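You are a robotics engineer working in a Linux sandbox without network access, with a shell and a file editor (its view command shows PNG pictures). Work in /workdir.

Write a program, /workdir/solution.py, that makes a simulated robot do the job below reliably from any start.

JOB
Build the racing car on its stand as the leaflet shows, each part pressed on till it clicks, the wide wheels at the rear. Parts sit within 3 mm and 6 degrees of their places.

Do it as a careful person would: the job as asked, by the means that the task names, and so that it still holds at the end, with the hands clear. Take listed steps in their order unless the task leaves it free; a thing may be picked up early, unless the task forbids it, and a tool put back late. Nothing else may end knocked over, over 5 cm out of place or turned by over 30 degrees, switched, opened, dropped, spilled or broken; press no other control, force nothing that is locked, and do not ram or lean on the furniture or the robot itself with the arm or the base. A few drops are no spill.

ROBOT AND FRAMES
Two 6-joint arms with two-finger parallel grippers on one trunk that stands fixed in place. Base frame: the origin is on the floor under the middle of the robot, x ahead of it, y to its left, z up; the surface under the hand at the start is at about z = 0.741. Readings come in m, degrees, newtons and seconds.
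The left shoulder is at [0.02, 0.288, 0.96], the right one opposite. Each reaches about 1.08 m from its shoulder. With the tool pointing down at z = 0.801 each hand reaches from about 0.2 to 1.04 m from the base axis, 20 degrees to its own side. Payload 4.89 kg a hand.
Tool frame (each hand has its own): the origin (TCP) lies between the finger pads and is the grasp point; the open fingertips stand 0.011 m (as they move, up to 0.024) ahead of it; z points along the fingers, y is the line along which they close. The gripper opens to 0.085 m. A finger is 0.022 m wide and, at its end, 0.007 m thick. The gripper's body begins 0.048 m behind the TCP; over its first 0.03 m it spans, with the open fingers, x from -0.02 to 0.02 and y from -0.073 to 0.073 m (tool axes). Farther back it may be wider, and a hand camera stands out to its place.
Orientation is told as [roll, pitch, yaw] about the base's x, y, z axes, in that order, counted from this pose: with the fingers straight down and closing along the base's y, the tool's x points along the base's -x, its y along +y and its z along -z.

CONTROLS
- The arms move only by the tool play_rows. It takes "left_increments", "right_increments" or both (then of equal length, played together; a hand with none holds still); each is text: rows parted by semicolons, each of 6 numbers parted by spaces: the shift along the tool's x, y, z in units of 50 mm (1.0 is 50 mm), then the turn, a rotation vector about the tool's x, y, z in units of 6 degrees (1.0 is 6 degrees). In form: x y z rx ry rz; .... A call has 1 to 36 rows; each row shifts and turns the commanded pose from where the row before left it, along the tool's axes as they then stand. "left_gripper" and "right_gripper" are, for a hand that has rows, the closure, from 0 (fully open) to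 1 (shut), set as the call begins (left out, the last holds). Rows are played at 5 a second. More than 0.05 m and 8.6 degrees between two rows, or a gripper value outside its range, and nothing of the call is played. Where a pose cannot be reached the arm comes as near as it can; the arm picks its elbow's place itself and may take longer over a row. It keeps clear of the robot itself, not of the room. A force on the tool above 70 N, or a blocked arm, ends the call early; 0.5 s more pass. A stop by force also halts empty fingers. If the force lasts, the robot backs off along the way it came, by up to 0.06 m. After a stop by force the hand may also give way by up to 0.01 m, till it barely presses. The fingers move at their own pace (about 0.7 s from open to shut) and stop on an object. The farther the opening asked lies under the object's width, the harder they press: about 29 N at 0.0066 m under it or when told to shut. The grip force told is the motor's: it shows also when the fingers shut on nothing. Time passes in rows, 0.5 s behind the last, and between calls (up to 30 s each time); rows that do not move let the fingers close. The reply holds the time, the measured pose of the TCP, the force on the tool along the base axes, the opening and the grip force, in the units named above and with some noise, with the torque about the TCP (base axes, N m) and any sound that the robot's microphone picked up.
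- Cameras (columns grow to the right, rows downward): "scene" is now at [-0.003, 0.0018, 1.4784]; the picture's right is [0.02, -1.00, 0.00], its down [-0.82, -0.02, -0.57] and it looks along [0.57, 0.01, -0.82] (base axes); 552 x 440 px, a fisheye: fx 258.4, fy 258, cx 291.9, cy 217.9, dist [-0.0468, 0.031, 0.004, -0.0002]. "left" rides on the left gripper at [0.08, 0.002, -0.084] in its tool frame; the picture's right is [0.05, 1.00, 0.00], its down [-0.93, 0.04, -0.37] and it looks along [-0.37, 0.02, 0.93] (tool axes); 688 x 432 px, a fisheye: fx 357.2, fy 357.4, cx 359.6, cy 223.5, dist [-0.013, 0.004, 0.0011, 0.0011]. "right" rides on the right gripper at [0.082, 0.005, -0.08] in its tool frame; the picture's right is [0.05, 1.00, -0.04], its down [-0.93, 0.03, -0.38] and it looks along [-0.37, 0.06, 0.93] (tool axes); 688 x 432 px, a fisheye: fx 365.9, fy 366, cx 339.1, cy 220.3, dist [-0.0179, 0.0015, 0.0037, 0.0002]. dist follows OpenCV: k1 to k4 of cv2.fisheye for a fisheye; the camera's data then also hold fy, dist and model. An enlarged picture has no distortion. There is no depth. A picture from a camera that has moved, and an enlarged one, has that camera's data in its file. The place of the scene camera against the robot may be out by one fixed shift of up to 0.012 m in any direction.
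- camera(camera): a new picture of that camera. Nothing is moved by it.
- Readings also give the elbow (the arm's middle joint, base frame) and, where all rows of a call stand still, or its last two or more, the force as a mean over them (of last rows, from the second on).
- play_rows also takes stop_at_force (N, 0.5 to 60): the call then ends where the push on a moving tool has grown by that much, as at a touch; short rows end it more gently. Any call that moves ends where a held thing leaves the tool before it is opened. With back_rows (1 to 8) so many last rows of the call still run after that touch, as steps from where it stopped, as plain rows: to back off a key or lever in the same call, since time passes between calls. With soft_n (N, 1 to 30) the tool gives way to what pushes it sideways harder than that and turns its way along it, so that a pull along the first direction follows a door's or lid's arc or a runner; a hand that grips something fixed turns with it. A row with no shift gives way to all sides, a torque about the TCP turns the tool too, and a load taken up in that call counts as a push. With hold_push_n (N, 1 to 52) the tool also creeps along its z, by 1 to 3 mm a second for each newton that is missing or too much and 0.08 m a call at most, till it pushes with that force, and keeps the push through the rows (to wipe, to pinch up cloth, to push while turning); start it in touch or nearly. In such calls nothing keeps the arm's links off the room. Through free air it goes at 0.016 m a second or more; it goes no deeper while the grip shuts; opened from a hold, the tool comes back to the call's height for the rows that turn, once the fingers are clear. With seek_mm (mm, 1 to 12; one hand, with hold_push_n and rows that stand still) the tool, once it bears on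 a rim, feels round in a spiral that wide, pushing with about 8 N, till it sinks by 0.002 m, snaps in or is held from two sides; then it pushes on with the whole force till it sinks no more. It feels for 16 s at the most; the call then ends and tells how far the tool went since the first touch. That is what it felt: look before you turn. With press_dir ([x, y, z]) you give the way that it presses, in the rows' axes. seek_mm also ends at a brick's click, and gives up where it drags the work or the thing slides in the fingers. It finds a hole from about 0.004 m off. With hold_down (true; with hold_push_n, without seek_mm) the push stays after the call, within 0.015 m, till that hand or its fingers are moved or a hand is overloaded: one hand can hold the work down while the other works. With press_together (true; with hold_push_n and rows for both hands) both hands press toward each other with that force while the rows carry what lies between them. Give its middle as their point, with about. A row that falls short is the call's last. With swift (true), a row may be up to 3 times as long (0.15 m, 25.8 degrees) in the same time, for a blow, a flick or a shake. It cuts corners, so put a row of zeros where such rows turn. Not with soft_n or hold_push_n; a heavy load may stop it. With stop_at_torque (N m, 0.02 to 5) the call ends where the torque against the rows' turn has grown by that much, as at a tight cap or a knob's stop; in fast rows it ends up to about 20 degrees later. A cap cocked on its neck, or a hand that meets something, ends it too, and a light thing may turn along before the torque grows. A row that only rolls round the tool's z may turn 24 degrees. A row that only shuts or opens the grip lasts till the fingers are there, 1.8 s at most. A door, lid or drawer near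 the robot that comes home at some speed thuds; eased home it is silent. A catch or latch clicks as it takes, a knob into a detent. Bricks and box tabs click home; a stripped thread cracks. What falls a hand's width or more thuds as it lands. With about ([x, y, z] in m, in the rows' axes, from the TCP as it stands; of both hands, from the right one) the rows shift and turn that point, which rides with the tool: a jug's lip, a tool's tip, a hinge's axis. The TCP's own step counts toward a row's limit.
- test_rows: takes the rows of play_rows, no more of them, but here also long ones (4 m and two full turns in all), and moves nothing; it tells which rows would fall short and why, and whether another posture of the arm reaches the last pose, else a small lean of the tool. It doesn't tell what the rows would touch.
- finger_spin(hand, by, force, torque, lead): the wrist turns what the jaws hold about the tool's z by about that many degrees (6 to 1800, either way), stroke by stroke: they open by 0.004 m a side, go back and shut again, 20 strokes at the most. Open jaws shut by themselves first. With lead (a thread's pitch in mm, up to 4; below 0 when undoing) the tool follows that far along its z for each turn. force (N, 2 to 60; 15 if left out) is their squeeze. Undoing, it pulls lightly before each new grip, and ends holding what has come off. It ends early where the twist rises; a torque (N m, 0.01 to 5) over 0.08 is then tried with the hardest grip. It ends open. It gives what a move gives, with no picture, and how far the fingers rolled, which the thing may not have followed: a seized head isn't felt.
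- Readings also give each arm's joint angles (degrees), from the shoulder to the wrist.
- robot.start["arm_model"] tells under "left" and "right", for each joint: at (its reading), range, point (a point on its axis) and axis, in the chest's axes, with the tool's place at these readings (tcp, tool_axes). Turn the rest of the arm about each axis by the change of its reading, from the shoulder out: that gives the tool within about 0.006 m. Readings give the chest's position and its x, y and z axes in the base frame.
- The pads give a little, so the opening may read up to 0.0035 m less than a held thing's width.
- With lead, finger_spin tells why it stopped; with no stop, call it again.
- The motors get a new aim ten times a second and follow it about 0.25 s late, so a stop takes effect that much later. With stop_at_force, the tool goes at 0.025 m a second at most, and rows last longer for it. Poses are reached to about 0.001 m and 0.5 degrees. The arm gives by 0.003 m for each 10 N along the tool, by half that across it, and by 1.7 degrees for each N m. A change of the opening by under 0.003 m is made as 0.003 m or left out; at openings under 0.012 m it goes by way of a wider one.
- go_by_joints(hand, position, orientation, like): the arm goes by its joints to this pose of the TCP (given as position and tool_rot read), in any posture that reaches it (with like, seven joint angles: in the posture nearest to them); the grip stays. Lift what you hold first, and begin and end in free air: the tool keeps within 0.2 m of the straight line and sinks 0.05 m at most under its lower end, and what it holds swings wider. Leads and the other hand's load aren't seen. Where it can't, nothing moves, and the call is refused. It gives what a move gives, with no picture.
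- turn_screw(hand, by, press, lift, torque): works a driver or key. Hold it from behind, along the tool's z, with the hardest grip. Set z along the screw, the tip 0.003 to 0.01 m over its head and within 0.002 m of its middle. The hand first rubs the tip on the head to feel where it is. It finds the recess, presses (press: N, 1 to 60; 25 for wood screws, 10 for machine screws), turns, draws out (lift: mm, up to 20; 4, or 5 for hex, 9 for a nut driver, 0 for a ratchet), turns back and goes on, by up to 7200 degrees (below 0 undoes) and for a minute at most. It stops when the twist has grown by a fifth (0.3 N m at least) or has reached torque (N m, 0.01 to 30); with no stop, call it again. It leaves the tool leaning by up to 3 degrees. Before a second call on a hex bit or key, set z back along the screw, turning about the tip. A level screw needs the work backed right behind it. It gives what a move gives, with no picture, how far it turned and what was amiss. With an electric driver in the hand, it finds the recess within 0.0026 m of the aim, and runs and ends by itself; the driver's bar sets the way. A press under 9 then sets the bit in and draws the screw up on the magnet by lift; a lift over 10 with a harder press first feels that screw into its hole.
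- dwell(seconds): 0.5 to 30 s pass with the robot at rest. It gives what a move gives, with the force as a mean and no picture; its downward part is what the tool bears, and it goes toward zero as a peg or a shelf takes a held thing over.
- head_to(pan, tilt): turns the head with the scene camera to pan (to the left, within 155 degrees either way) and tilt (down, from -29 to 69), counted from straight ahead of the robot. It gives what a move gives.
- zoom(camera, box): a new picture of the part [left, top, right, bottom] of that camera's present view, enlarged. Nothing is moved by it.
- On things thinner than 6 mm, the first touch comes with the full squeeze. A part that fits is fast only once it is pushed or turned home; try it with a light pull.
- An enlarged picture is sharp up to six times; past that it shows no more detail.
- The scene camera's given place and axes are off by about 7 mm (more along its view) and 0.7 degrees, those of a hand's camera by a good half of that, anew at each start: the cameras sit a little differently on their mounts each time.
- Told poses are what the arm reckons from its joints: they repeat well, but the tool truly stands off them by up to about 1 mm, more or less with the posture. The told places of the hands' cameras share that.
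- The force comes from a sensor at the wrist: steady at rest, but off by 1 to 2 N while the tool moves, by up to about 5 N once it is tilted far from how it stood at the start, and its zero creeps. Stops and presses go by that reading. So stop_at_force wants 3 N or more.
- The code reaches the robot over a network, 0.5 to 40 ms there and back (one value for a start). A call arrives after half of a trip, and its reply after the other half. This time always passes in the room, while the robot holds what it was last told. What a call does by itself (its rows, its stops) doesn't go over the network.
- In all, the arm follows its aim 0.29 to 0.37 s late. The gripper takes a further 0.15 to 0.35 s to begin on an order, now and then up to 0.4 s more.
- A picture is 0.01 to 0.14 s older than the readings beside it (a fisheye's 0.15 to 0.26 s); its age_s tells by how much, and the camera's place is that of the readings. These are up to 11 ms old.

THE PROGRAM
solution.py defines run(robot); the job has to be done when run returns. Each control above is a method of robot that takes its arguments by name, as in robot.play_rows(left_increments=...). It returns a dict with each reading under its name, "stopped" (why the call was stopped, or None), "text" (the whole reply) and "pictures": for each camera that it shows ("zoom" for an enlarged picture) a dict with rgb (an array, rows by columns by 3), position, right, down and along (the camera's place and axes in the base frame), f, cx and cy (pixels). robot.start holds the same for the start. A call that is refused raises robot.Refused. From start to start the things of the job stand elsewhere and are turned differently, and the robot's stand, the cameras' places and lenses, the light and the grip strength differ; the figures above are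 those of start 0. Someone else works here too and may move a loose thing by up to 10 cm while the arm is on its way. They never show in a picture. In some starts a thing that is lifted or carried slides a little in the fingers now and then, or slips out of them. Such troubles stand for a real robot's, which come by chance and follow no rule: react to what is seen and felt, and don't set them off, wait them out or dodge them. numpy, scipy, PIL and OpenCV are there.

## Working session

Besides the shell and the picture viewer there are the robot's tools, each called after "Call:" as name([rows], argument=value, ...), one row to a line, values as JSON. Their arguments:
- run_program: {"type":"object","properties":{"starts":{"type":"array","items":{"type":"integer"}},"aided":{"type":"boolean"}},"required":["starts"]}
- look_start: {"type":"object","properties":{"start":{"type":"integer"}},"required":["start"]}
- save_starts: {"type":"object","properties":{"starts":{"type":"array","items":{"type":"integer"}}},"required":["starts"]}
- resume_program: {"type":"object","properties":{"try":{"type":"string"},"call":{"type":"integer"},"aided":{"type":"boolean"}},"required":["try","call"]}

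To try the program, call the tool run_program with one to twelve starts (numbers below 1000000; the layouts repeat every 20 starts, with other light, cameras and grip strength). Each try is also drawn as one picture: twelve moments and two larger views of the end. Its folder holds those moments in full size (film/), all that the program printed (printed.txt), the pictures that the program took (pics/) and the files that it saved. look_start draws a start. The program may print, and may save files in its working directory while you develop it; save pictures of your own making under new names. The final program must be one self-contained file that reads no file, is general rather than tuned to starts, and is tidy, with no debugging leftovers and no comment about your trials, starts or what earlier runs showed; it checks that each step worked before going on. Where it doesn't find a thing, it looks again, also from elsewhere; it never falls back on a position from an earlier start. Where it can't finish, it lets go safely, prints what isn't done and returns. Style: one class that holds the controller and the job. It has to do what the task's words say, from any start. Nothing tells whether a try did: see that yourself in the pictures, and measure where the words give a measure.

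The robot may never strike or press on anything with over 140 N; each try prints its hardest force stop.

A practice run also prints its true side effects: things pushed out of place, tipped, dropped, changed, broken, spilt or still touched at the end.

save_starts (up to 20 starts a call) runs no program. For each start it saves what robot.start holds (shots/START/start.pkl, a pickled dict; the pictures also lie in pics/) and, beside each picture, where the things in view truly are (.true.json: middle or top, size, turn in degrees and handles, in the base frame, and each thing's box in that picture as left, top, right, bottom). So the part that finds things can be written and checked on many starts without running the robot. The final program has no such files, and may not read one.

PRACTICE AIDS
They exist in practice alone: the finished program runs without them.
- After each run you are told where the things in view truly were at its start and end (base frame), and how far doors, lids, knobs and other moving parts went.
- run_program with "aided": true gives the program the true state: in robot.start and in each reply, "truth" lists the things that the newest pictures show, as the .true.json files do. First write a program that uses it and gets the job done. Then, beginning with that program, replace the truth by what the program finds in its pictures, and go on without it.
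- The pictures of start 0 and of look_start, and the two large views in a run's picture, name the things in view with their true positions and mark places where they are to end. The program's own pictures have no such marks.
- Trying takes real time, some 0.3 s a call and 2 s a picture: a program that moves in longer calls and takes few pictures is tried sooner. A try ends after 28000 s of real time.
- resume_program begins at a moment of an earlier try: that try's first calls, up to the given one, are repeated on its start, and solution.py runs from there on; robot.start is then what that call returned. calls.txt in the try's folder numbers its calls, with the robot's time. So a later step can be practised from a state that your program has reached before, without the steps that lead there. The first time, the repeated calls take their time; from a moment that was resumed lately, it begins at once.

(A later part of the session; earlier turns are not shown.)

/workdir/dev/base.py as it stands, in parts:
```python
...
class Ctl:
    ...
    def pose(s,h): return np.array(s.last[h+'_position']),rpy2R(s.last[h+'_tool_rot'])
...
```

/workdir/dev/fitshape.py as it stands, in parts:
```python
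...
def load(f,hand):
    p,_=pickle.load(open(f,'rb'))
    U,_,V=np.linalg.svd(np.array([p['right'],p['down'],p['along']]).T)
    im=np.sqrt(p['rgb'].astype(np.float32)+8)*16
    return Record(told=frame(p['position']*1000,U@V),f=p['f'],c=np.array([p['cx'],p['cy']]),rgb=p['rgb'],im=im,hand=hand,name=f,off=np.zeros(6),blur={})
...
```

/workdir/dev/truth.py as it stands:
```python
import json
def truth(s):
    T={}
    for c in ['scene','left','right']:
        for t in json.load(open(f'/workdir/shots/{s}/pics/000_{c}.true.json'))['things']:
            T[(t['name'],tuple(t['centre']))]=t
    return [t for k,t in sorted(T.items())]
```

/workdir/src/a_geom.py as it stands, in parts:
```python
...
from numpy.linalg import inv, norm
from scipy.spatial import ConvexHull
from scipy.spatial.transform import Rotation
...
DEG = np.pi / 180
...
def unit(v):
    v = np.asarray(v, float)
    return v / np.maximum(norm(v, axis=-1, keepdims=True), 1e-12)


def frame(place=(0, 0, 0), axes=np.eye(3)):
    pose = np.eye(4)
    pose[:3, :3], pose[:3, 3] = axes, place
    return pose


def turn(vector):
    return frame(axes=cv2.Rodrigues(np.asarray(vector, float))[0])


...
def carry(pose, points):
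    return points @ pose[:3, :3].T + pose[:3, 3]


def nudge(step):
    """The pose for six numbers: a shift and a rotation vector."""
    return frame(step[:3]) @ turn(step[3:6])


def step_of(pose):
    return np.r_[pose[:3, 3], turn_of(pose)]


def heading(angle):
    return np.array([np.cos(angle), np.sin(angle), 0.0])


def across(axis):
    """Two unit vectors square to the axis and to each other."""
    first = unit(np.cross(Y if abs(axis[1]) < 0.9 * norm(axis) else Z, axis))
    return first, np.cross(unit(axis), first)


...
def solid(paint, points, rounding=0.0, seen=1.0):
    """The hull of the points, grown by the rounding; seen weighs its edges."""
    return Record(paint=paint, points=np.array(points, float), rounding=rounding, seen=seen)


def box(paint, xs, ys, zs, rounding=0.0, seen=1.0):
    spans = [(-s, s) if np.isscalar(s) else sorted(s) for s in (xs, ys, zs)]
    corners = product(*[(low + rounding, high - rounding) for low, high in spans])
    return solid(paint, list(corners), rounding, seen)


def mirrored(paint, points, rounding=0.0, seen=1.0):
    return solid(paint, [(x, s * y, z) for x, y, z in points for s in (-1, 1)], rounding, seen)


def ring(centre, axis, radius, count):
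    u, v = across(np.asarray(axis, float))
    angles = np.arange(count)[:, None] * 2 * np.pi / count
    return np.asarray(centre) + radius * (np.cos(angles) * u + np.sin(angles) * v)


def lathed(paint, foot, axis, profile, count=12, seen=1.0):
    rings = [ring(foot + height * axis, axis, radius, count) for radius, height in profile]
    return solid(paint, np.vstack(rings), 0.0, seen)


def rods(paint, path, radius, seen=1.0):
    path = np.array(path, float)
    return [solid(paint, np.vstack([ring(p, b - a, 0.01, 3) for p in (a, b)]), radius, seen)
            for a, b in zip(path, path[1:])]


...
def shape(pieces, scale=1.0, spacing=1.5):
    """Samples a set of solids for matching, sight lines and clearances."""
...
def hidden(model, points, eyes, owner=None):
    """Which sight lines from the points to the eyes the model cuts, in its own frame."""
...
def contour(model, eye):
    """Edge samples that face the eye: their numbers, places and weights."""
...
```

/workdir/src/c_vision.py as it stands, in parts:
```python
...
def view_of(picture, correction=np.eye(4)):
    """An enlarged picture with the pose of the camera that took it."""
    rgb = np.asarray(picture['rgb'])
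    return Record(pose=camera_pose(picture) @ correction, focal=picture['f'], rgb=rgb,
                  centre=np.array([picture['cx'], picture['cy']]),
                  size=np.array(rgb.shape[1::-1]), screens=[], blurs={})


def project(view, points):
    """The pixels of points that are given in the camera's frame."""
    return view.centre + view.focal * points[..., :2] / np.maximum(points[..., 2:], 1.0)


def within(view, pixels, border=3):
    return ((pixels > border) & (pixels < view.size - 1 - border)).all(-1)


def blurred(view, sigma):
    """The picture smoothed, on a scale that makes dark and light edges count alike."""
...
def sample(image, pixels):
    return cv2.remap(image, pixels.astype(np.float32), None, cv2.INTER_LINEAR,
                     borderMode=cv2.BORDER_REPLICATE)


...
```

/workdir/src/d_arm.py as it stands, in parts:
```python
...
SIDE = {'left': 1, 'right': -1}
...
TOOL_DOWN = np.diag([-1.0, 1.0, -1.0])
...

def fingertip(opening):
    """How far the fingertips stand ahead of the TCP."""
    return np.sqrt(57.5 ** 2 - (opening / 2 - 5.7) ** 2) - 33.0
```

View /workdir/pics/m.png

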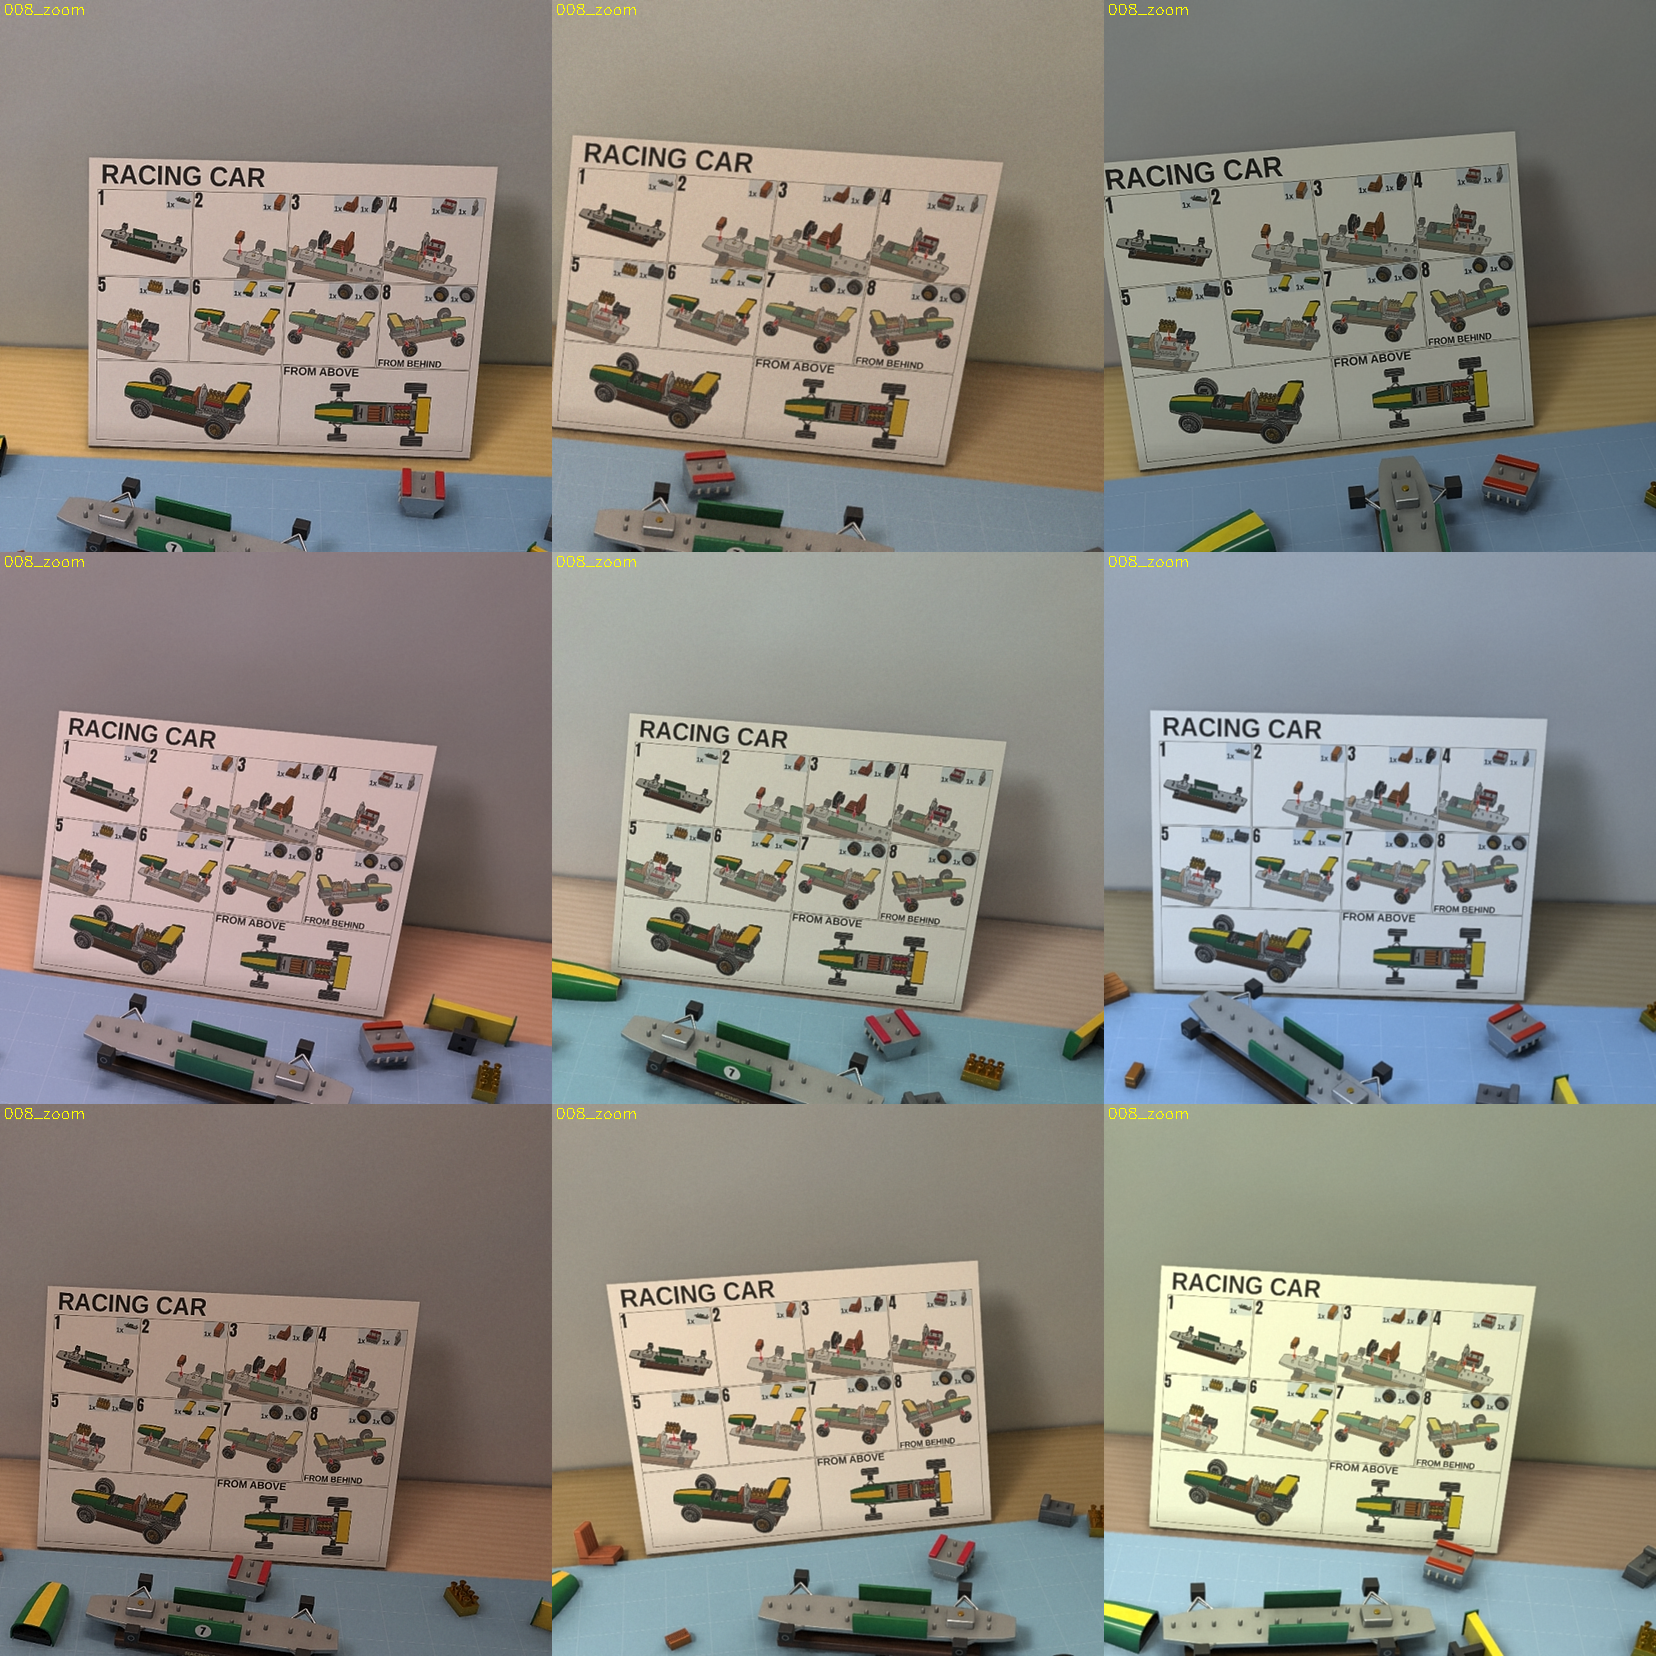

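```bash
cd /workdir; cat > src/b_models.py <<'EOF'


# ---------------------------------------------------------------- the kit
# Nominal sizes; their common scale is measured. The car's x points to its rear
# and its z up from the stand's foot. A part has the car's axes and its origin
# between its holes; a wheel's z points outward along its axle.

BOARD = np.array([170.0, 415.0])
BOARD_THICKNESS = 12.0
FRONT_AXLE, REAR_AXLE, AXLE_HEIGHT, HUB_FACE = -84, 106, 42, 54


def pegs(paint, places):
    profile = [(2.4, 0), (2.4, 5.8), (1.3, 7)]
    return [lathed(paint, np.array(place), Z, profile, 10) for place in places]


def chassis():
    outline = [(-144, 16), (-130, 20.4), (-95, 24.9), (-51, 27), (100, 27), (145, 17)]
    pieces = [mirrored('grey', [(x, y, z) for x, y in outline for z in (30, 36)]),
              box('brown', (-107, 126), 28.5, (0, 14), 2, seen=0.2),
              box('grey', (-98, -66.3), 12, (35, 48), 2.5)]
    pieces += pegs('grey', [(x, 0, 36) for x in (0, 24, 63, 91, 112, 134)])
    for s in (-1, 1):
        pairs = [(-114, 7), (-54, 14), (-39, 11), (44, 13)]
        pieces += pegs('grey', [(x, s * y, 36) for x, y in pairs])
        pieces.append(box('green', (-47, 36), (23 * s, 27 * s), (30, 58), 1))
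        for x in (FRONT_AXLE, REAR_AXLE):
            pieces.append(box('black', (x - 7.8, x + 7.8), (39.2 * s, 53.8 * s), (34.3, 49.7), 0.4))
            wishbone = [(x - 13, 25 * s, 36), (x, 41 * s, 42), (x + 13, 25 * s, 36)]
            pieces += rods('steel', wishbone, 1.2, seen=0)
    return pieces


def radiator():
    return [box('copper', 5.9, 13, (0, 8), 0.3), box('copper', 6, 12.9, (8, 14.8), 1)]


def seat():
    back = [(10.2, 17.9, 10), (20.3, 17.9, 10), (15, 18, 42), (20.1, 18, 42)]
    return [box('tan', 22, 20, (0, 8.2), 0.3), box('tan', (-22, 20), 20, (8, 11.3), 1.5),
            mirrored('tan', back, 2)]


def dashboard():
    panel = [(x, y, z) for x in (-6.6, 3.3) for y, z in [(20.5, 8.5), (20.5, 25.6), (11.9, 32.4)]]
    steering = ring((13, 0, 21), X, 11.1, 14)
    dials = [lathed('grey', np.array([3.8, y, 26]), X, [(r, -0.1), (r, 0.2)])
             for y, r in [(0, 4), (11, 3), (-11, 3)]]
    return ([box('black', 7, 21, (0, 8), 0.3), mirrored('black', panel, 0.5)] + dials
            + rods('red', [*steering, steering[0]], 1.4, seen=0.5))


def hoop():
    half = [(0, 18, 8), (0, 17.4, 45.5), (0, 8.6, 61.5)]
    tube = half + [(0, 0, 63)] + [(x, -y, z) for x, y, z in half[::-1]]
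    return ([box('steel', 6.4, 22, (0, 10.8), 0.5), box('steel', 6, 17.1, (6, 44.5), 1)]
            + rods('steel', tube, 2.2))


def engine():
    block = [(x, y, z) for x in (-22.3, 22.3) for y, z in [(14.7, 8.5), (22.5, 20.5), (22.2, 27.5)]]
    covers = [box('red', 21.9, (13.2 * s, 22.9 * s), (28, 32.8), 1.2) for s in (-1, 1)]
    return ([box('grey', 22.9, 15, (0, 8), 0.3), mirrored('grey', block, 0.5)] + covers
            + pegs('grey', [(-11, 0, 28), (11, 0, 28)]))


def intake():
    trumpets = [lathed('gold', np.array([x, y, 0]), Z, [(2.2, 15), (3.7, 23.7), (3.7, 24)], 10, 0.3)
                for x in (-15, -5, 5, 15) for y in (-6, 6)]
    return [box('gold', 20, 11.4, (0, 15), 0.3)] + trumpets


def gearbox():
    return ([box('slate', 21, 14, (0, 8.2), 0.3), box('slate', 21, 14, (8, 20), 1.6),
             box('slate', (-21, -11), 14, (19, 28), 2.5)]
            + pegs('slate', [(-1, 0, 20), (13, 0, 20)]))


def wing():
    blade = [(-16.3, 43.5, 34.6), (-16.3, 43.5, 40.7), (15.5, 43.5, 36.5), (15.5, 43.5, 43.1)]
    plate = [(-16.9, 32), (-16.9, 42.8), (6.2, 47.9), (17.8, 47.9), (17.8, 32.1)]
    ends = [solid('green', [(x, s * y, z) for x, z in plate for y in (44.1, 46)]) for s in (-1, 1)]
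    return [box('black', 14, 13, (0, 8), 0.3), box('black', 11.1, 5, (7, 36), 1),
            mirrored('yellow', blade, 1)] + ends


def nose():
    sections = [(-90, 16.3, 16.1), (-76, 20.3, 20.2), (-41, 24.7, 25), (6, 26.9, 27.9)]
    shell = [(x, w * np.cos(a) ** 0.6, h * np.sin(a) ** 0.6)
             for x, w, h in sections for a in np.linspace(0, np.pi / 2, 9)]
    stripe = [(x, y * w, z * h + 0.1) for x, w, h in sections
              for y, z in [(0.383, 0.96), (0.383, 0.988), (0.19, 1), (0, 1)]]
    return [mirrored('green', shell), mirrored('yellow', stripe)]


def wheel(paint, radius, half):
    tyre = [(radius - 3, -half), (radius, 3 - half), (radius, half - 3), (radius - 3, half)]
    hub = [(15.2, -half - 0.2), (14.5, half + 0.2)]
    axle = [(2.45, half), (2.45, half + 9), (1.45, half + 10)]
    return [lathed('black', 0 * Z, Z, tyre, 36), lathed(paint, 0 * Z, Z, hub, 24, seen=0.6),
            lathed('steel', 0 * Z, -Z, axle, seen=2)]


def kind(pieces, jaws, twins=1):
    """jaws: closing axis, middle of the grip, width, cost. twins: like positions about z."""
    return Record(pieces=pieces, jaws=jaws, round=twins > 2,
                  twins=[turn(2 * np.pi * k / twins * Z) for k in range(twins)])


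KIT = {
    'nose': kind(nose(), [(Y, (-8, 0, 10), 52.5, 0), (Y, (-30, 0, 10), 50.5, 1)]),
    'wing': kind(wing(), [(X, (-0.4, 0, 39), 33.8, 0), (Y, (4, 0, 16), 10, 1),
                          (Y, (5, 0, 4), 26, 2)]),
    'engine': kind(engine(), [(Y, (0, 0, 25), 46, 0), (X, (0, 0, 20), 45.7, 1)], 2),
    'rear wheel': kind(wheel('gold', 27.95, 13), [(Y, (0, 0, 0), 55.9, 0)], 24),
    'front wheel': kind(wheel('steel', 24.9, 9.5), [(Y, (0, 0, 0), 49.8, 0)], 24),
    'dashboard': kind(dashboard(), [(X, (3.65, 0, 21), 21.5, 0), (Y, (-1.5, 0, 17), 42, 0)]),
    'seat': kind(seat(), [(Y, (16, 0, 33), 40, 0), (Y, (8, 0, 10), 40, 0.5),
                          (X, (0, 0, 5), 44, 2)]),
    'intake': kind(intake(), [(Y, (0, 0, 11), 22.8, 0), (X, (0, 0, 9), 40, 1)], 2),
    'gearbox': kind(gearbox(), [(Y, (0, 0, 12), 28, 0), (X, (0, 0, 11), 42, 1)]),
    'radiator': kind(radiator(), [(Y, (0, 0, 8), 26, 0), (X, (0, 0, 8), 12, 1)]),
    'hoop': kind(hoop(), [(Y, (0, 0, 36), 39.5, 0), (X, (0, 0, 30), 12, 0.5)], 2),
}


def fingertip(opening):
    """How far the fingertips stand ahead of the TCP."""
    return np.sqrt(57.5 ** 2 - (opening / 2 - 5.7) ** 2) - 33.0


def fingers(opening):
    tip, pieces = fingertip(opening), []
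    pad = [(6.25 + 4.7 * np.cos(a), 4.7 - 4.7 * np.sin(a)) for a in np.linspace(0, np.pi / 2, 5)]
    back = [(6, 6.25), (11.6, 6.25), (13.6, 11.15), (13.6, 39), (6, 39)]
    for s in (-1, 1):
        layers = [[(x, y, z) for x, z in pad + [(10.95, 37.4)] for y in layer]
                  for layer in [(0.05, 1.55), (1.55, 6.65)]]
        for points in layers + [[(6.8, y, z) for y, z in back]]:
            pieces.append(solid('black', [(k * x, s * (opening / 2 + y), tip - z)
                                          for x, y, z in points for k in (-1, 1)]))
    return pieces


@lru_cache(maxsize=None)
def gripper(opening):
    """An envelope of the hand and its camera, for an opening in whole millimetres."""
    tip, half, wide = fingertip(opening), opening / 2, 63 + 12 * opening / 85
    pieces = [box('black', (62, 102), 20, (-122, -82)), box('black', (0, 80), 20, (-135, -100)),
              lathed('black', 0 * Z, -Z, [(22, 75), (39, 98), (39, 200)])]
    for s in (-1, 1):
        back = [(half + 6, tip - 6), (half + 12, tip - 6), (half + 14, tip - 11),
                (half + 14, tip - 39), (half + 6, tip - 39)]
        links = [(half + 1, tip - 39), (half + 16, tip - 39), (half + 33, tip - 55), (wide, -75),
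                 (wide, -98), (0, -98), (0, -60)]
        pieces += [box('black', 11, (s * half, s * (half + 7.5)), (tip - 38, tip)),
                   solid('black', [(x, s * y, z) for x in (-7, 7) for y, z in back]),
                   solid('black', [(x, s * y, z) for x in (-20, 20) for y, z in links])]
    return shape(pieces, spacing=9)
EOF
python3 - <<'EOF'
s=open('/workdir/src/d_arm.py').read()
s=s[:s.index("\n\ndef fingertip")]
open('/workdir/src/d_arm.py','w').write(s)
EOF
cat >> src/c_vision.py <<'EOF'


# ---------------------------------------------------------------- matching edges

def body(model, pose, spread=None, axes=np.eye(3), **more):
    """A model at a pose. spread: how far it may shift and turn along the axes, and grow."""
    return Record(model=model, pose=pose, spread=spread, axes=axes, **more)


def middle(thing):
    return carry(thing.pose, thing.model.middle)


def freedom(shift, lift=None, tilt=0.0, swing=None, growth=0.0):
    lift, swing = shift if lift is None else lift, tilt if swing is None else swing
    return np.array([shift, shift, lift, tilt * DEG, tilt * DEG, swing * DEG, growth]) + 1e-5


def in_sight(view, thing, points, owner, others):
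    """Which points of a thing's model lie in the picture with nothing before them."""
    places, eye = carry(thing.pose, points), view.pose[:3, 3]
    clear = within(view, project(view, carry(inv(view.pose), places)))
    way = unit(middle(thing) - eye)
    for other in [thing, *view.screens, *(o for o in others if o is not thing)]:
        rows = np.flatnonzero(clear)
        near = norm(np.cross(middle(other) - eye, way)) < other.model.radius + thing.model.radius
        if near and len(rows):
            back = inv(other.pose)
            clear[rows] = ~hidden(other.model, carry(back, places[rows]), carry(back, eye),
                                  owner[rows] if other is thing else None)
    return clear


def visible_edges(view, thing, others):
    rows, points, weight = contour(thing.model, carry(inv(thing.pose), view.pose[:3, 3]))
    clear = in_sight(view, thing, points, thing.model.owner[rows], others)
    return points[clear], thing.model.tangent[rows[clear]], weight[clear]


def edge_offsets(view, pose, edges, reach):
    """How far the picture's edges lie beside the model's, and how strong they are."""
    points, tangents, weight = edges
    relative = inv(view.pose) @ pose
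    seen = carry(relative, points)
    pixels = project(view, seen)
    along = unit(project(view, carry(relative, points + 0.1 * tangents)) - pixels)
    normal = along[:, ::-1] * [-1, 1]
    zoom = view.focal / seen[:, 2].mean()
    step = max(0.7, reach * zoom / 5)
    image = blurred(view, max(0.9, 0.6 * step))
    offsets = step * np.arange(-10, 11)
    lines = pixels[:, None] + offsets[:, None] * normal[:, None]
    profile = sum(sample(image, lines + k * max(1, zoom / 2) * along[:, None]) for k in (-1, 0, 1))
    slope = norm(profile[:, 2:] - profile[:, :-2], axis=2) * max(0.6, 1.3 / step) / 3
    before, peak, after, offsets = slope[:, :-2], slope[:, 1:-1], slope[:, 2:], offsets[2:-2]
    merit = (((peak >= before) & (peak > after)) * peak / (peak + 12)
             * np.exp(-0.5 * (offsets / max(reach * zoom, 2)) ** 2))
    best = np.arange(len(merit)), merit.argmax(1)
    before, peak, after = before[best], peak[best], after[best]
    fraction = np.clip(0.5 * (before - after) / (before - 2 * peak + after - 1e-6), -1, 1)
    offset = (offsets[best[1]] + step * fraction) * seen[:, 2] / view.focal
    trust = ((merit[best] > 0) * peak ** 2 / (peak ** 2 + 64)
             / (1 + (offset / max(0.15, 0.4 * reach, 0.5 / zoom)) ** 2))
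    ways = np.c_[normal, -(normal * seen[:, :2]).sum(1) / seen[:, 2]] @ view.pose[:3, :3].T
    return Record(offset=offset, weight=weight * trust, ways=ways, normal=normal,
                  places=carry(pose, points), length=weight.sum())


def fit(views, things, reaches, others=(), slack=0.02):
    """Moves the things till their edges lie on the pictures' edges.

    slack is how far each picture may be out. Each thing gets the length of its
    edges in sight, and as its match the share of them that was found.
    """
    first = 7 * len(things)
    prior = np.diag(np.r_[np.zeros(first), np.repeat(np.ones(len(views)) / slack, 2) ** 2])
    for k, thing in enumerate(things):
        axes = block_diag(thing.axes, thing.axes, 1) / thing.spread
        prior[7 * k:7 * k + 7, 7 * k:7 * k + 7] = axes @ axes.T
    moved, edges = np.zeros(len(prior)), {}
    for count, reach in enumerate(np.repeat(reaches, 2)):
        normal, pull = prior.copy(), -prior @ moved
        for k, thing in enumerate(things):
            thing.length = found = 0.0
            for j, view in enumerate(views):
                if count % 4 == 0:
                    edges[k, j] = visible_edges(view, thing, [*things, *others])
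                if len(edges[k, j][0]) > 4:
                    got = edge_offsets(view, thing.pose, edges[k, j], reach)
                    arms = got.places - middle(thing)
                    rows = np.c_[got.ways, np.cross(arms, got.ways), (arms * got.ways).sum(1),
                                 got.normal]
                    columns = np.r_[7 * k:7 * k + 7, first + 2 * j, first + 2 * j + 1]
                    weight = got.weight / max(0.5, reach) ** 2
                    normal[np.ix_(columns, columns)] += rows.T @ (rows * weight[:, None])
                    pull[columns] += rows.T @ (weight * got.offset)
                    thing.length += got.length
                    found += got.weight.sum()
            thing.match = found / (thing.length + 10)
        change = np.linalg.solve(normal, pull)
        moved += change
        moved[first:] = 0
        for thing, step in zip(things, change[:first].reshape(-1, 7)):
            pivot = frame(middle(thing))
            grown = frame(axes=(1 + step[6] * (thing.spread[6] > 1e-4)) * np.eye(3))
            thing.pose = pivot @ nudge(step) @ grown @ inv(pivot) @ thing.pose
EOF
sed -i 's/^from scipy.spatial import ConvexHull/from scipy.linalg import block_diag\nfrom scipy.spatial import ConvexHull/' src/a_geom.py
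cat > dev/lib.py <<'EOF'
import glob,pickle,os,sys,time,json
os.environ['OMP_NUM_THREADS']='1'; os.environ['OPENBLAS_NUM_THREADS']='1'
for _f in sorted(glob.glob('/workdir/src/[a-z]_*.py')): exec(compile(open(_f).read(),_f,'exec'))
np.set_printoptions(suppress=True,linewidth=200,precision=2)
from truth import truth
RUNS={int(d.split('start')[1]):d for d in sorted(glob.glob('/workdir/runs/009_*')+glob.glob('/workdir/runs/010_*'))}
def pic(s,n): return pickle.load(open(f'{RUNS[s]}/{n}.pkl','rb'))
def toolof(st,h): return frame(np.array(st[h+'_position'])*1000,Rotation.from_euler('xyz',st[h+'_tool_rot'],degrees=True).as_matrix()@TOOL_DOWN)
def six(T): return step_of(T)*[1,1,1,57.3,57.3,57.3]
def overlay(v,things,size=400,others=(),crop=True,gamma=.7):
    im=(255*(v.rgb[:,:,::-1]/255.)**gamma).astype(np.uint8)
    U=[project(v,carry(inv(v.pose)@t.pose,visible_edges(v,t,[*things,*others])[0])) for t in things]
    u=project(v,carry(inv(v.pose)@things[0].pose,things[0].model.cloud))
    lo,hi=(u.min(0),u.max(0)) if crop else (np.zeros(2),v.size*1.)
    k=size/((hi-lo).max()*(1.3 if crop else 1)); A=np.c_[-np.eye(2)*k,size/2+k*(lo+hi)/2]
    im=cv2.warpAffine(im,A,(size,size),flags=cv2.INTER_LINEAR)
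    for u,c in zip(U,[(0,255,0),(255,0,255),(0,255,255)]*9):
        for p in u@A[:,:2].T+A[:,2]: cv2.circle(im,tuple(int(x) for x in np.round(p*16)),12,c,-1,cv2.LINE_AA,4)
    return im
def sheet(ims,cols,name='m'):
    ims=list(ims)
    while len(ims)%cols: ims.append(0*ims[0])
    cv2.imwrite(f'/workdir/pics/{name}.png',np.vstack([np.hstack(ims[i:i+cols]) for i in range(0,len(ims),cols)]))
EOF
cat > dev/t_cal.py <<'EOF'
from lib import *
M={w:shape(fingers(w),spacing=1.0) for w in (85,24)}
CAL={}
for s in RUNS:
    for h in SIDE:
        r=[]; t0=time.time()
        for w in (85,24):
            p,st=pic(s,f'own_{h[0]}{w}'); v=view_of(p); T=toolof(st,h); W=st[h+'_gripper_width']*1000
            m=shape(fingers(W),spacing=1.0)
            B=[body(m,frame(v.pose[:3,:3]@[a,b,0])@T,freedom(10,tilt=0.01)) for a in(-4,0,4) for b in(-4,0,4)]
            for b in B: fit([v],[b],[5,3,2,1])
            b=max(B,key=lambda b:b.match); n=sum(x.match>b.match-.02 for x in B); b.spread=freedom(10,tilt=0.5); fit([v],[b],[1,.6,.4,.3,.3])
            D=inv(v.pose)@T@inv(b.pose)@v.pose; r.append((six(D),round(b.match,2),n,W)); CAL[s,h,w]=D
        print(s,h,*r[0],'|',r[1][0]-r[0][0],*r[1][1:],round(time.time()-t0,1))
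pickle.dump(CAL,open('cal.pkl','wb'))
EOF
cd dev; python3 t_cal.py
```

```text
0 left [ 0.46 -0.14  1.96  0.15 -0.    0.25] 0.79 2 85.0 | [ 0.1  -0.95 -1.34 -0.3  -0.01 -0.01] 0.7 2 25.0 0.9
0 right [-1.17  0.18 -1.91  0.2   0.31  0.4 ] 0.8 4 85.0 | [ 0.23 -0.92 -1.24 -0.27 -0.07 -0.02] 0.72 4 24.2 0.9
21 left [ 1.17  2.75  2.13  0.64  0.01 -0.05] 0.81 4 85.3 | [ 0.11 -0.3   0.12 -0.16 -0.07  0.01] 0.76 2 23.599999999999998 0.9
21 right [-1.57 -3.   -5.89  0.1  -0.34  0.24] 0.74 1 85.3 | [ 0.11 -0.01  0.2  -0.01 -0.05  0.02] 0.78 3 23.900000000000002 0.9
22 left [-2.51  6.64 -2.88 -0.12  0.21 -0.42] 0.77 2 85.2 | [-0.08 -0.22 -0.33 -0.08  0.01  0.01] 0.78 2 24.0 0.9
22 right [-4.97  1.78  2.65 -0.14  0.04  0.46] 0.78 3 85.2 | [-0.06  0.42  0.15  0.13  0.02 -0.02] 0.76 2 23.599999999999998 0.9
24 left [-1.49 -2.6  -6.34  0.14  0.01 -0.09] 0.48 1 85.1 | [-0.25  2.45 -4.97  0.06  0.05  0.19] 0.76 2 24.5 0.9
24 right [ 3.99  1.5  -0.66 -0.28 -0.05 -0.11] 0.78 2 85.1 | [ 0.09  0.07 -0.23  0.02 -0.05  0.05] 0.77 2 24.5 0.9
25 left [ 6.52  1.39 -1.75  0.08 -0.09  0.12] 0.76 3 85.1 | [ 0.12 -0.22 -0.59 -0.11 -0.06  0.03] 0.76 2 24.400000000000002 0.9
25 right [ -1.25   1.21 -11.37   0.24   0.42   0.03] 0.74 1 85.1 | [-0.07  0.28  0.73  0.07  0.02 -0.01] 0.73 1 23.5 1.0
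27 left [-1.85  3.12  0.84  0.01 -0.07  0.02] 0.3 2 85.3 | [ 1.29 -6.07  5.82  0.06  0.17  0.98] 0.31 1 23.5 0.9
27 right [-3.22  0.18 -1.46  0.12  0.09  0.37] 0.77 4 85.3 | [-0.08 -0.18 -0.03 -0.09  0.02 -0.01] 0.77 5 24.400000000000002 0.9
29 left [ 0.39 -1.37  2.97  0.22 -0.07 -0.38] 0.82 1 85.1 | [ 0.08  0.13  0.33 -0.   -0.01  0.06] 0.75 1 24.299999999999997 0.8
29 right [-0.32  1.45 -3.38  0.39 -0.55 -0.11] 0.74 3 85.1 | [ 0.17 -0.38 -0.26 -0.16 -0.03  0.03] 0.74 3 23.900000000000002 0.8
30 left [2.93 3.42 5.39 0.02 0.2  0.28] 0.85 1 85.3 | [-0.07 -0.5  -0.54 -0.16  0.01 -0.03] 0.76 2 24.8 0.8
30 right [ 3.8   1.82 -1.54  0.06  0.1   0.11] 0.25 1 85.3 | [-4.86  3.37  9.41 -0.14  0.1  -0.01] 0.5 1 24.400000000000002 0.8
31 left [4.13 1.61 2.36 0.11 0.08 0.14] 0.79 2 85.2 | [ 0.25 -0.01 -0.26 -0.01 -0.09  0.06] 0.77 3 24.7 0.8
31 right [ 0.3  -1.67  0.56 -0.21 -0.16  0.29] 0.77 1 85.2 | [-0.09  0.41  0.38  0.15  0.03 -0.03] 0.76 2 23.5 0.9
```

```bash
cd /workdir; cat >> src/c_vision.py <<'EOF'


def mount_error(view, tool):
    """How a hand's camera sits off its told place, from a view of the open fingers."""
    model, trials = shape(fingers(OPEN + 0.15), spacing=1.0), []
    for shift in sorted(product(range(-2, 3), repeat=3), key=norm):
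        start = frame(view.pose[:3, :3] @ np.multiply(shift, [4, 4, 7])) @ tool
        trials.append(body(model, start, freedom(10, tilt=0.01)))
        fit([view], trials[-1:], [5, 3, 2, 1])
        trials[-1].spread = freedom(10, tilt=0.5)
        fit([view], trials[-1:], [1, 0.6, 0.4, 0.3])
        if sum(trial.match > 0.65 for trial in trials) == 3:
            break
    best = max(trials, key=lambda trial: trial.match)
    return inv(view.pose) @ tool @ inv(best.pose) @ view.pose, best.match
EOF
sed -i 's/^BOARD_THICKNESS = 12.0/BOARD_THICKNESS = 12.0\nOPEN = 85/' src/b_models.py
cat > dev/t_cal.py <<'EOF'
from lib import *
CAL={}; m=shape(chassis())
for s in RUNS:
    V=[]
    for h in SIDE:
        t0=time.time(); p,st=pic(s,f'own_{h[0]}85'); D,q=mount_error(view_of(p),toolof(st,h)); CAL[s,h]=D
        p,st=pic(s,f'own_{h[0]}24'); b=body(shape(fingers(24.15),spacing=1),toolof(st,h),freedom(5,tilt=.01)); fit([view_of(p,D)],[b],[1,.5,.3,.3])
        print(s,h,six(D),round(q,2),six(inv(toolof(st,h))@b.pose)[:3],round(time.time()-t0,1))
        V+=[view_of(pic(s,f'car_{h[0]}{k}')[0],D) for k in(0,1)]
    t=[t for t in truth(s) if 'chassis' in t['name']][0]; k=t['size'][0]/.289
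    T=frame(np.array(t['centre'])*1000)@turn(Z*t['yaw']*DEG)@frame(axes=np.eye(3)*k)@frame(-m.middle); o=[]
    for vs in (V[:2],V[2:],V):
        b=body(m,T,freedom(10,tilt=.02,swing=3,growth=.03)); t0=time.time(); fit(vs,[b],[4,3,2,1.2,.8,.5],slack=.01)
        o+=[middle(b)-np.array(t['centre'])*1000,round(norm(b.pose[:3,0])*289-k*289,2),round(b.match,2)]
    print('     ',*o,round(time.time()-t0,1))
pickle.dump(CAL,open('cal.pkl','wb')); sheet([overlay(v,[b],700) for v in V[:2]],2)
EOF
cd dev; python3 t_cal.py
```

```text
0 left [ 0.48 -0.22  1.77  0.13 -0.01  0.25] 0.81 [ 0.9   0.03 -1.22] 0.3
0 right [-1.16  0.11 -2.1   0.19  0.31  0.39] 0.8 [-0.66 -0.    0.95] 0.3
      [-0.39  0.22 -0.95] -0.08 0.52 [-0.68  0.61 -0.6 ] -0.32 0.51 [-0.57  0.43 -0.7 ] -0.28 0.48 0.3
21 left [ 1.13  2.77  2.33  0.65  0.02 -0.05] 0.8 [-1.12 -0.12  1.77] 0.2
21 right [-1.57 -2.96 -5.7   0.11 -0.34  0.23] 0.74 [-0.51  0.03  0.69] 1.2
      [-0.15 -0.35  0.82] -0.51 0.55 [-0.99  0.16  0.01] -0.81 0.48 [-0.47 -0.19  0.68] -0.76 0.33 0.2
22 left [-2.5   6.65 -2.82 -0.12  0.21 -0.42] 0.76 [-0.54  0.07  0.82] 0.9
22 right [-4.96  1.81  2.71 -0.14  0.03  0.46] 0.77 [-0.87  0.12  1.31] 0.9
      [-0.27  0.31 -0.47] -0.2 0.53 [ 0.54  0.4  -0.17] -0.02 0.54 [ 0.17  0.39 -0.35] -0.12 0.44 0.2
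24 left [ -1.75  -0.01 -11.04   0.27   0.07   0.09] 0.76 [ 0.58 -0.05 -0.75] 0.8
24 right [ 4.    1.48 -0.72 -0.29 -0.05 -0.11] 0.78 [ 0.6   0.07 -0.76] 0.4
      [ 1.01  0.45 -0.08] -0.3 0.57 [-0.24 -0.48  0.43] -0.45 0.54 [ 0.22 -0.16  0.3 ] -0.71 0.37 0.2
25 left [ 6.53  1.38 -1.82  0.07 -0.09  0.12] 0.77 [ 0.2   0.05 -0.13] 0.6
25 right [ -1.25   1.18 -11.43   0.23   0.42   0.03] 0.74 [-0.86  0.    1.26] 0.8
      [-1.2   0.72  0.59] -1.23 0.48 [ 0.4  -0.24  0.53] -0.7 0.52 [ 0.09  0.18 -0.73] -0.21 0.34 0.3
27 left [-2.01 -3.37 14.98 -0.07  0.01  0.13] 0.8 [-1.21 -0.08  1.46] 2.7
27 right [-3.18  0.25 -1.28  0.14  0.08  0.38] 0.78 [ 0.32 -0.02 -0.36] 0.4
      [0.51 0.23 0.84] -0.5 0.53 [-0.29  0.32  0.7 ] -0.61 0.52 [0.12 0.3  0.93] -0.78 0.39 0.3
29 left [ 0.39 -1.39  2.91  0.22 -0.07 -0.38] 0.83 [ 0.6   0.01 -0.75] 0.4
29 right [-0.31  1.42 -3.44  0.38 -0.55 -0.11] 0.74 [-0.7  -0.07  1.03] 0.3
      [-1.13  0.03 -0.26] -0.84 0.57 [ 0.16  0.94 -0.36] -0.17 0.51 [-0.74  0.31 -0.2 ] -1.11 0.3 0.2
30 left [2.93 3.5  5.56 0.04 0.2  0.28] 0.84 [ 0.7  -0.01 -0.97] 0.5
30 right [-0.9   3.08 10.98 -0.11  0.19  0.11] 0.78 [ 0.7   0.05 -1.05] 2.3
      [-0.23  0.27  0.51] -0.12 0.53 [-0.31  0.78  0.53] -0.02 0.53 [-0.31  0.5   0.6 ] -0.26 0.49 0.2
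31 left [4.11 1.63 2.42 0.12 0.08 0.14] 0.78 [ 0.85  0.1  -1.09] 0.6
31 right [ 0.3  -1.65  0.62 -0.2  -0.16  0.29] 0.77 [-1.01 -0.04  1.48] 1.1
      [ 0.59  0.17 -0.02] -0.41 0.55 [-0.51  0.94  1.29] -0.93 0.47 [0.1  0.46 0.6 ] -0.84 0.37 0.3
```

View /workdir/pics/m.png

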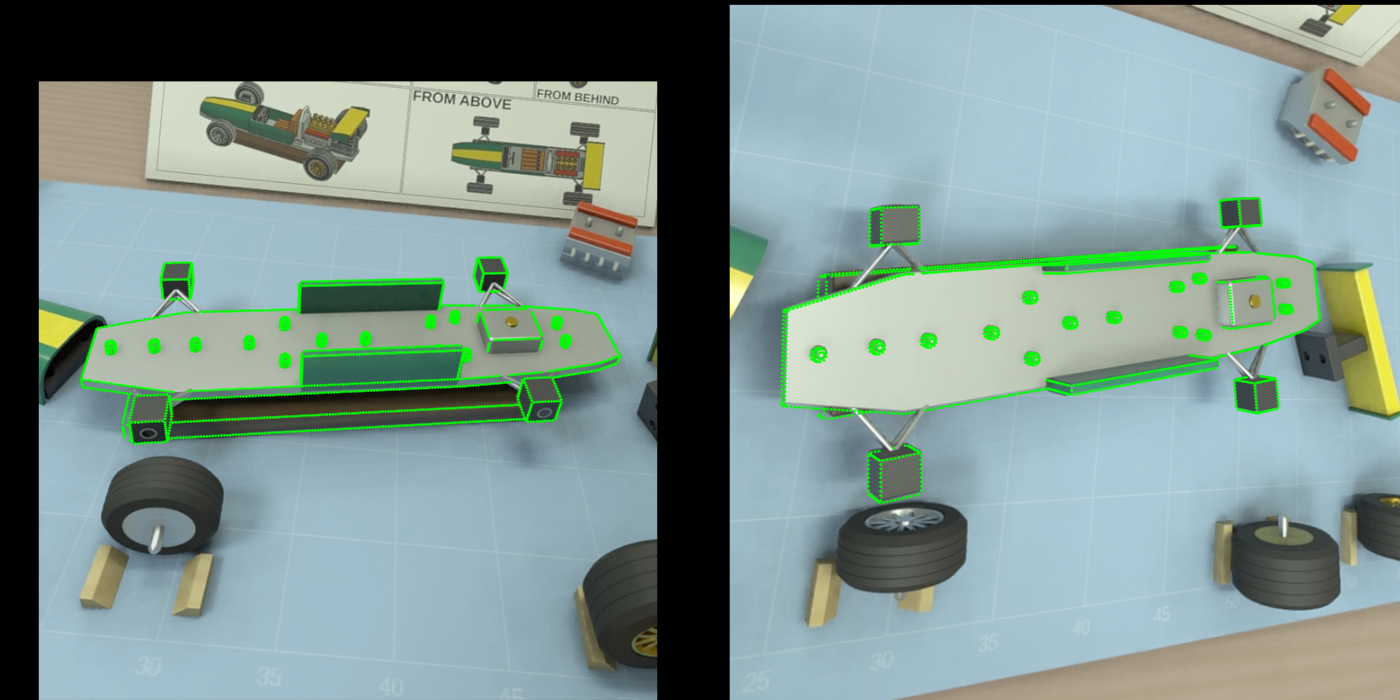

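```bash
cd /workdir; sed -i 's/sorted(product(range(-2, 3), repeat=3), key=norm)/sorted(product(range(-3, 4), repeat=3), key=norm)/' src/c_vision.py
cat >> src/a_geom.py <<'EOF'


def rests(model, is_round=False):
    """The poses in which a model lies still on z = 0, the most upright first."""
    hull = ConvexHull(model.cloud)
    corners = model.cloud[hull.vertices] - model.spots.mean(0)
    ups = []
    for up in sorted(-hull.equations[:, :3], key=lambda up: -(corners @ up).min()):
        known = any(abs(up[2] - old[2]) < 0.1 if is_round else up @ old > 0.94 for old in ups)
        if not known:
            tipped = unit(ring(up, up, 0.07, 16))
            if (corners @ tipped.T).min(0).max() < (corners @ up).min() + 0.03:
                ups.append(up)
    poses = []
    for up in sorted(ups, key=lambda up: abs(up[2]) if is_round else -up[2]):
        pose = frame(axes=np.array([*across(up), up])) @ frame(-model.middle)
        poses.append(frame(-carry(pose, model.cloud)[:, 2].min() * Z) @ pose)
    return poses
EOF
cat > dev/t_true.py <<'EOF'
from lib import *
CAL=pickle.load(open('cal.pkl','rb'))
for n,k in KIT.items():
    t0=time.time(); m=shape(k.pieces); t1=time.time(); R=rests(m,k.round); print(n,len(m.at),len(m.spots),round(t1-t0,2),round(time.time()-t1,2),*[np.round(r[2,:3],1)+0 for r in R])
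NAME={'cowl':'nose','block':'intake'}
def name(t):
    w=t['name'].split(); return w[0]+' wheel' if w[-1]=='wheel' else NAME.get(w[-1],w[-1])
TRUE={}
for s in RUNS:
    V=[view_of(pic(s,f'tile_{h[0]}{k}{a}')[0],CAL[s,h]) for h in SIDE for k in range(4) for a in 'ab']
    T={}
    for t in pic(s,'board')[1]['truth']+truth(s):
        if name(t) in list(KIT)+['chassis'] and not any(norm(np.subtract(t['centre'],u['centre']))<.01 for u in T.values()): T[len(T)]=t
    k=[t for t in T.values() if 'chassis' in t['name']][0]['size'][0]/.2895; B=[]
    for t in T.values():
        n=name(t); m=shape(chassis() if n=='chassis' else KIT[n].pieces,k); C=frame(np.array(t['centre'])*1000); c=[]
        if t['tilt']==0: R=[turn(Z*t['yaw']*DEG)]
        elif t['tilt']<40: R=[turn(heading(a*DEG)*t['tilt']*DEG)@turn(Z*t['yaw']*DEG) for a in range(0,360,30)]
        else: R=[turn(Z*(t['yaw']+a)*DEG)@turn(-Y*t['tilt']*DEG) for a in(0,90,180,270)]
        for r in R:
            b=body(m,C@r@frame(-m.middle),freedom(1,tilt=.02 if t['tilt']==0 else 5,swing=5),name=n); vs=[v for v in V if within(v,project(v,carry(inv(v.pose),middle(b))))]
            fit(vs,[b],[3,2,1.2,.8,.5],slack=.15); c.append(b)
        B.append(max(c,key=lambda b:b.match))
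    print(s,' '.join('%s %.2f'%(b.name[:4],b.match) for b in sorted(B,key=lambda b:b.name)),flush=True)
    TRUE[s]=(k,[(b.name,b.pose) for b in B])
pickle.dump(TRUE,open('true.pkl','wb'))
EOF
cd dev; time python3 t_true.py
```

```text
nose 1986 3227 0.02 0.04 [0. 0. 1.] [-1.  0.  0.] [1. 0. 0.] [ 0.1  0.  -1. ]
wing 730 2647 0.01 0.0 [0. 0. 1.] [0.  0.7 0.7] [ 0.  -0.7  0.7] [-1.   0.   0.1] [1.  0.  0.1] [ 0.2  0.  -1. ]
engine 980 1895 0.01 0.01 [0. 0. 1.] [ 0.  -0.9  0.4] [0.  0.9 0.4] [-1.  0.  0.] [1. 0. 0.] [ 0.  0. -1.]
rear wheel 1368 2036 0.02 0.06 [-0.3 -1.   0. ] [ 0.  -0.4  0.9] [ 0.  0. -1.]
front wheel 1224 1456 0.02 0.06 [-1.   0.3  0. ] [-0.4  0.2  0.9] [ 0.  0. -1.] [0. 0. 1.]
dashboard 530 934 0.02 0.01 [0. 0. 1.] [-0.8  0.   0.6] [-1.  0.  0.] [1. 0. 0.] [ 0. -1.  0.] [0. 1. 0.] [-0.5 -0.5 -0.7] [-0.4  0.6 -0.7] [ 0.  -0.6 -0.8] [ 0.   0.6 -0.8] [ 0.  0. -1.]
seat 544 1603 0.0 0.01 [0. 0. 1.] [0. 1. 0.] [ 0. -1.  0.] [-1.  0.  0.] [ 0.7  0.  -0.7]
intake 1004 1150 0.02 0.01 [0. 0. 1.] [0. 1. 0.] [ 0. -1.  0.] [-1.  0.  0.] [1. 0. 0.] [ 0.  0. -1.]
gearbox 588 1050 0.01 0.01 [0. 0. 1.] [0. 1. 0.] [ 0. -1.  0.] [1. 0. 0.] [-1.  0.  0.] [-0.8  0.  -0.6] [-0.2 -0.4 -0.9] [-0.2  0.4 -0.9] [ 0.  0. -1.]
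radiator 220 317 0.0 0.0 [0. 0. 1.] [1. 0. 0.] [-1.  0.  0.] [0. 1. 0.] [ 0. -1.  0.] [ 0.  0. -1.]
hoop 503 1004 0.01 0.01 [0. 0. 1.] [1. 0. 0.] [-1.  0.  0.] [ 0.  -1.  -0.1] [ 0.   1.  -0.1]
0 chas 0.42 dash 0.69 engi 0.56 fron 0.57 fron 0.59 gear 0.39 hoop 0.44 inta 0.44 nose 0.74 radi 0.53 rear 0.64 rear 0.62 seat 0.55 wing 0.57
21 chas 0.38 dash 0.61 engi 0.34 fron 0.51 fron 0.34 gear 0.44 hoop 0.54 inta 0.49 nose 0.61 radi 0.48 rear 0.44 rear 0.47 seat 0.49 wing 0.52
22 chas 0.37 dash 0.54 engi 0.39 fron 0.43 fron 0.51 gear 0.39 hoop 0.35 inta 0.38 nose 0.43 radi 0.43 rear 0.44 rear 0.57 seat 0.47 wing 0.59
24 chas 0.30 dash 0.25 engi 0.45 fron 0.62 fron 0.47 gear 0.44 hoop 0.44 inta 0.35 nose 0.73 radi 0.50 rear 0.34 rear 0.50 seat 0.57 wing 0.55
25 chas 0.30 dash 0.36 engi 0.55 fron 0.53 fron 0.32 gear 0.50 hoop 0.37 inta 0.47 nose 0.52 radi 0.50 rear 0.42 rear 0.67 seat 0.48 wing 0.59
27 chas 0.36 dash 0.19 engi 0.57 fron 0.53 fron 0.34 gear 0.41 hoop 0.41 inta 0.54 nose 0.53 radi 0.36 rear 0.36 rear 0.68 seat 0.52 wing 0.59
29 chas 0.33 dash 0.61 engi 0.35 fron 0.64 fron 0.48 gear 0.49 hoop 0.41 inta 0.52 nose 0.49 radi 0.51 rear 0.50 rear 0.61 seat 0.67 wing 0.60
30 chas 0.51 dash 0.23 engi 0.49 fron 0.60 fron 0.51 gear 0.46 hoop 0.41 inta 0.58 nose 0.62 radi 0.55 rear 0.55 rear 0.62 seat 0.56 wing 0.64
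31 chas 0.31 dash 0.54 engi 0.35 fron 0.52 fron 0.40 gear 0.44 hoop 0.44 inta 0.41 nose 0.45 radi 0.52 rear 0.29 rear 0.39 seat 0.52 wing 0.45
real	0m16.388s
user	0m16.130s
sys	0m0.170s
```

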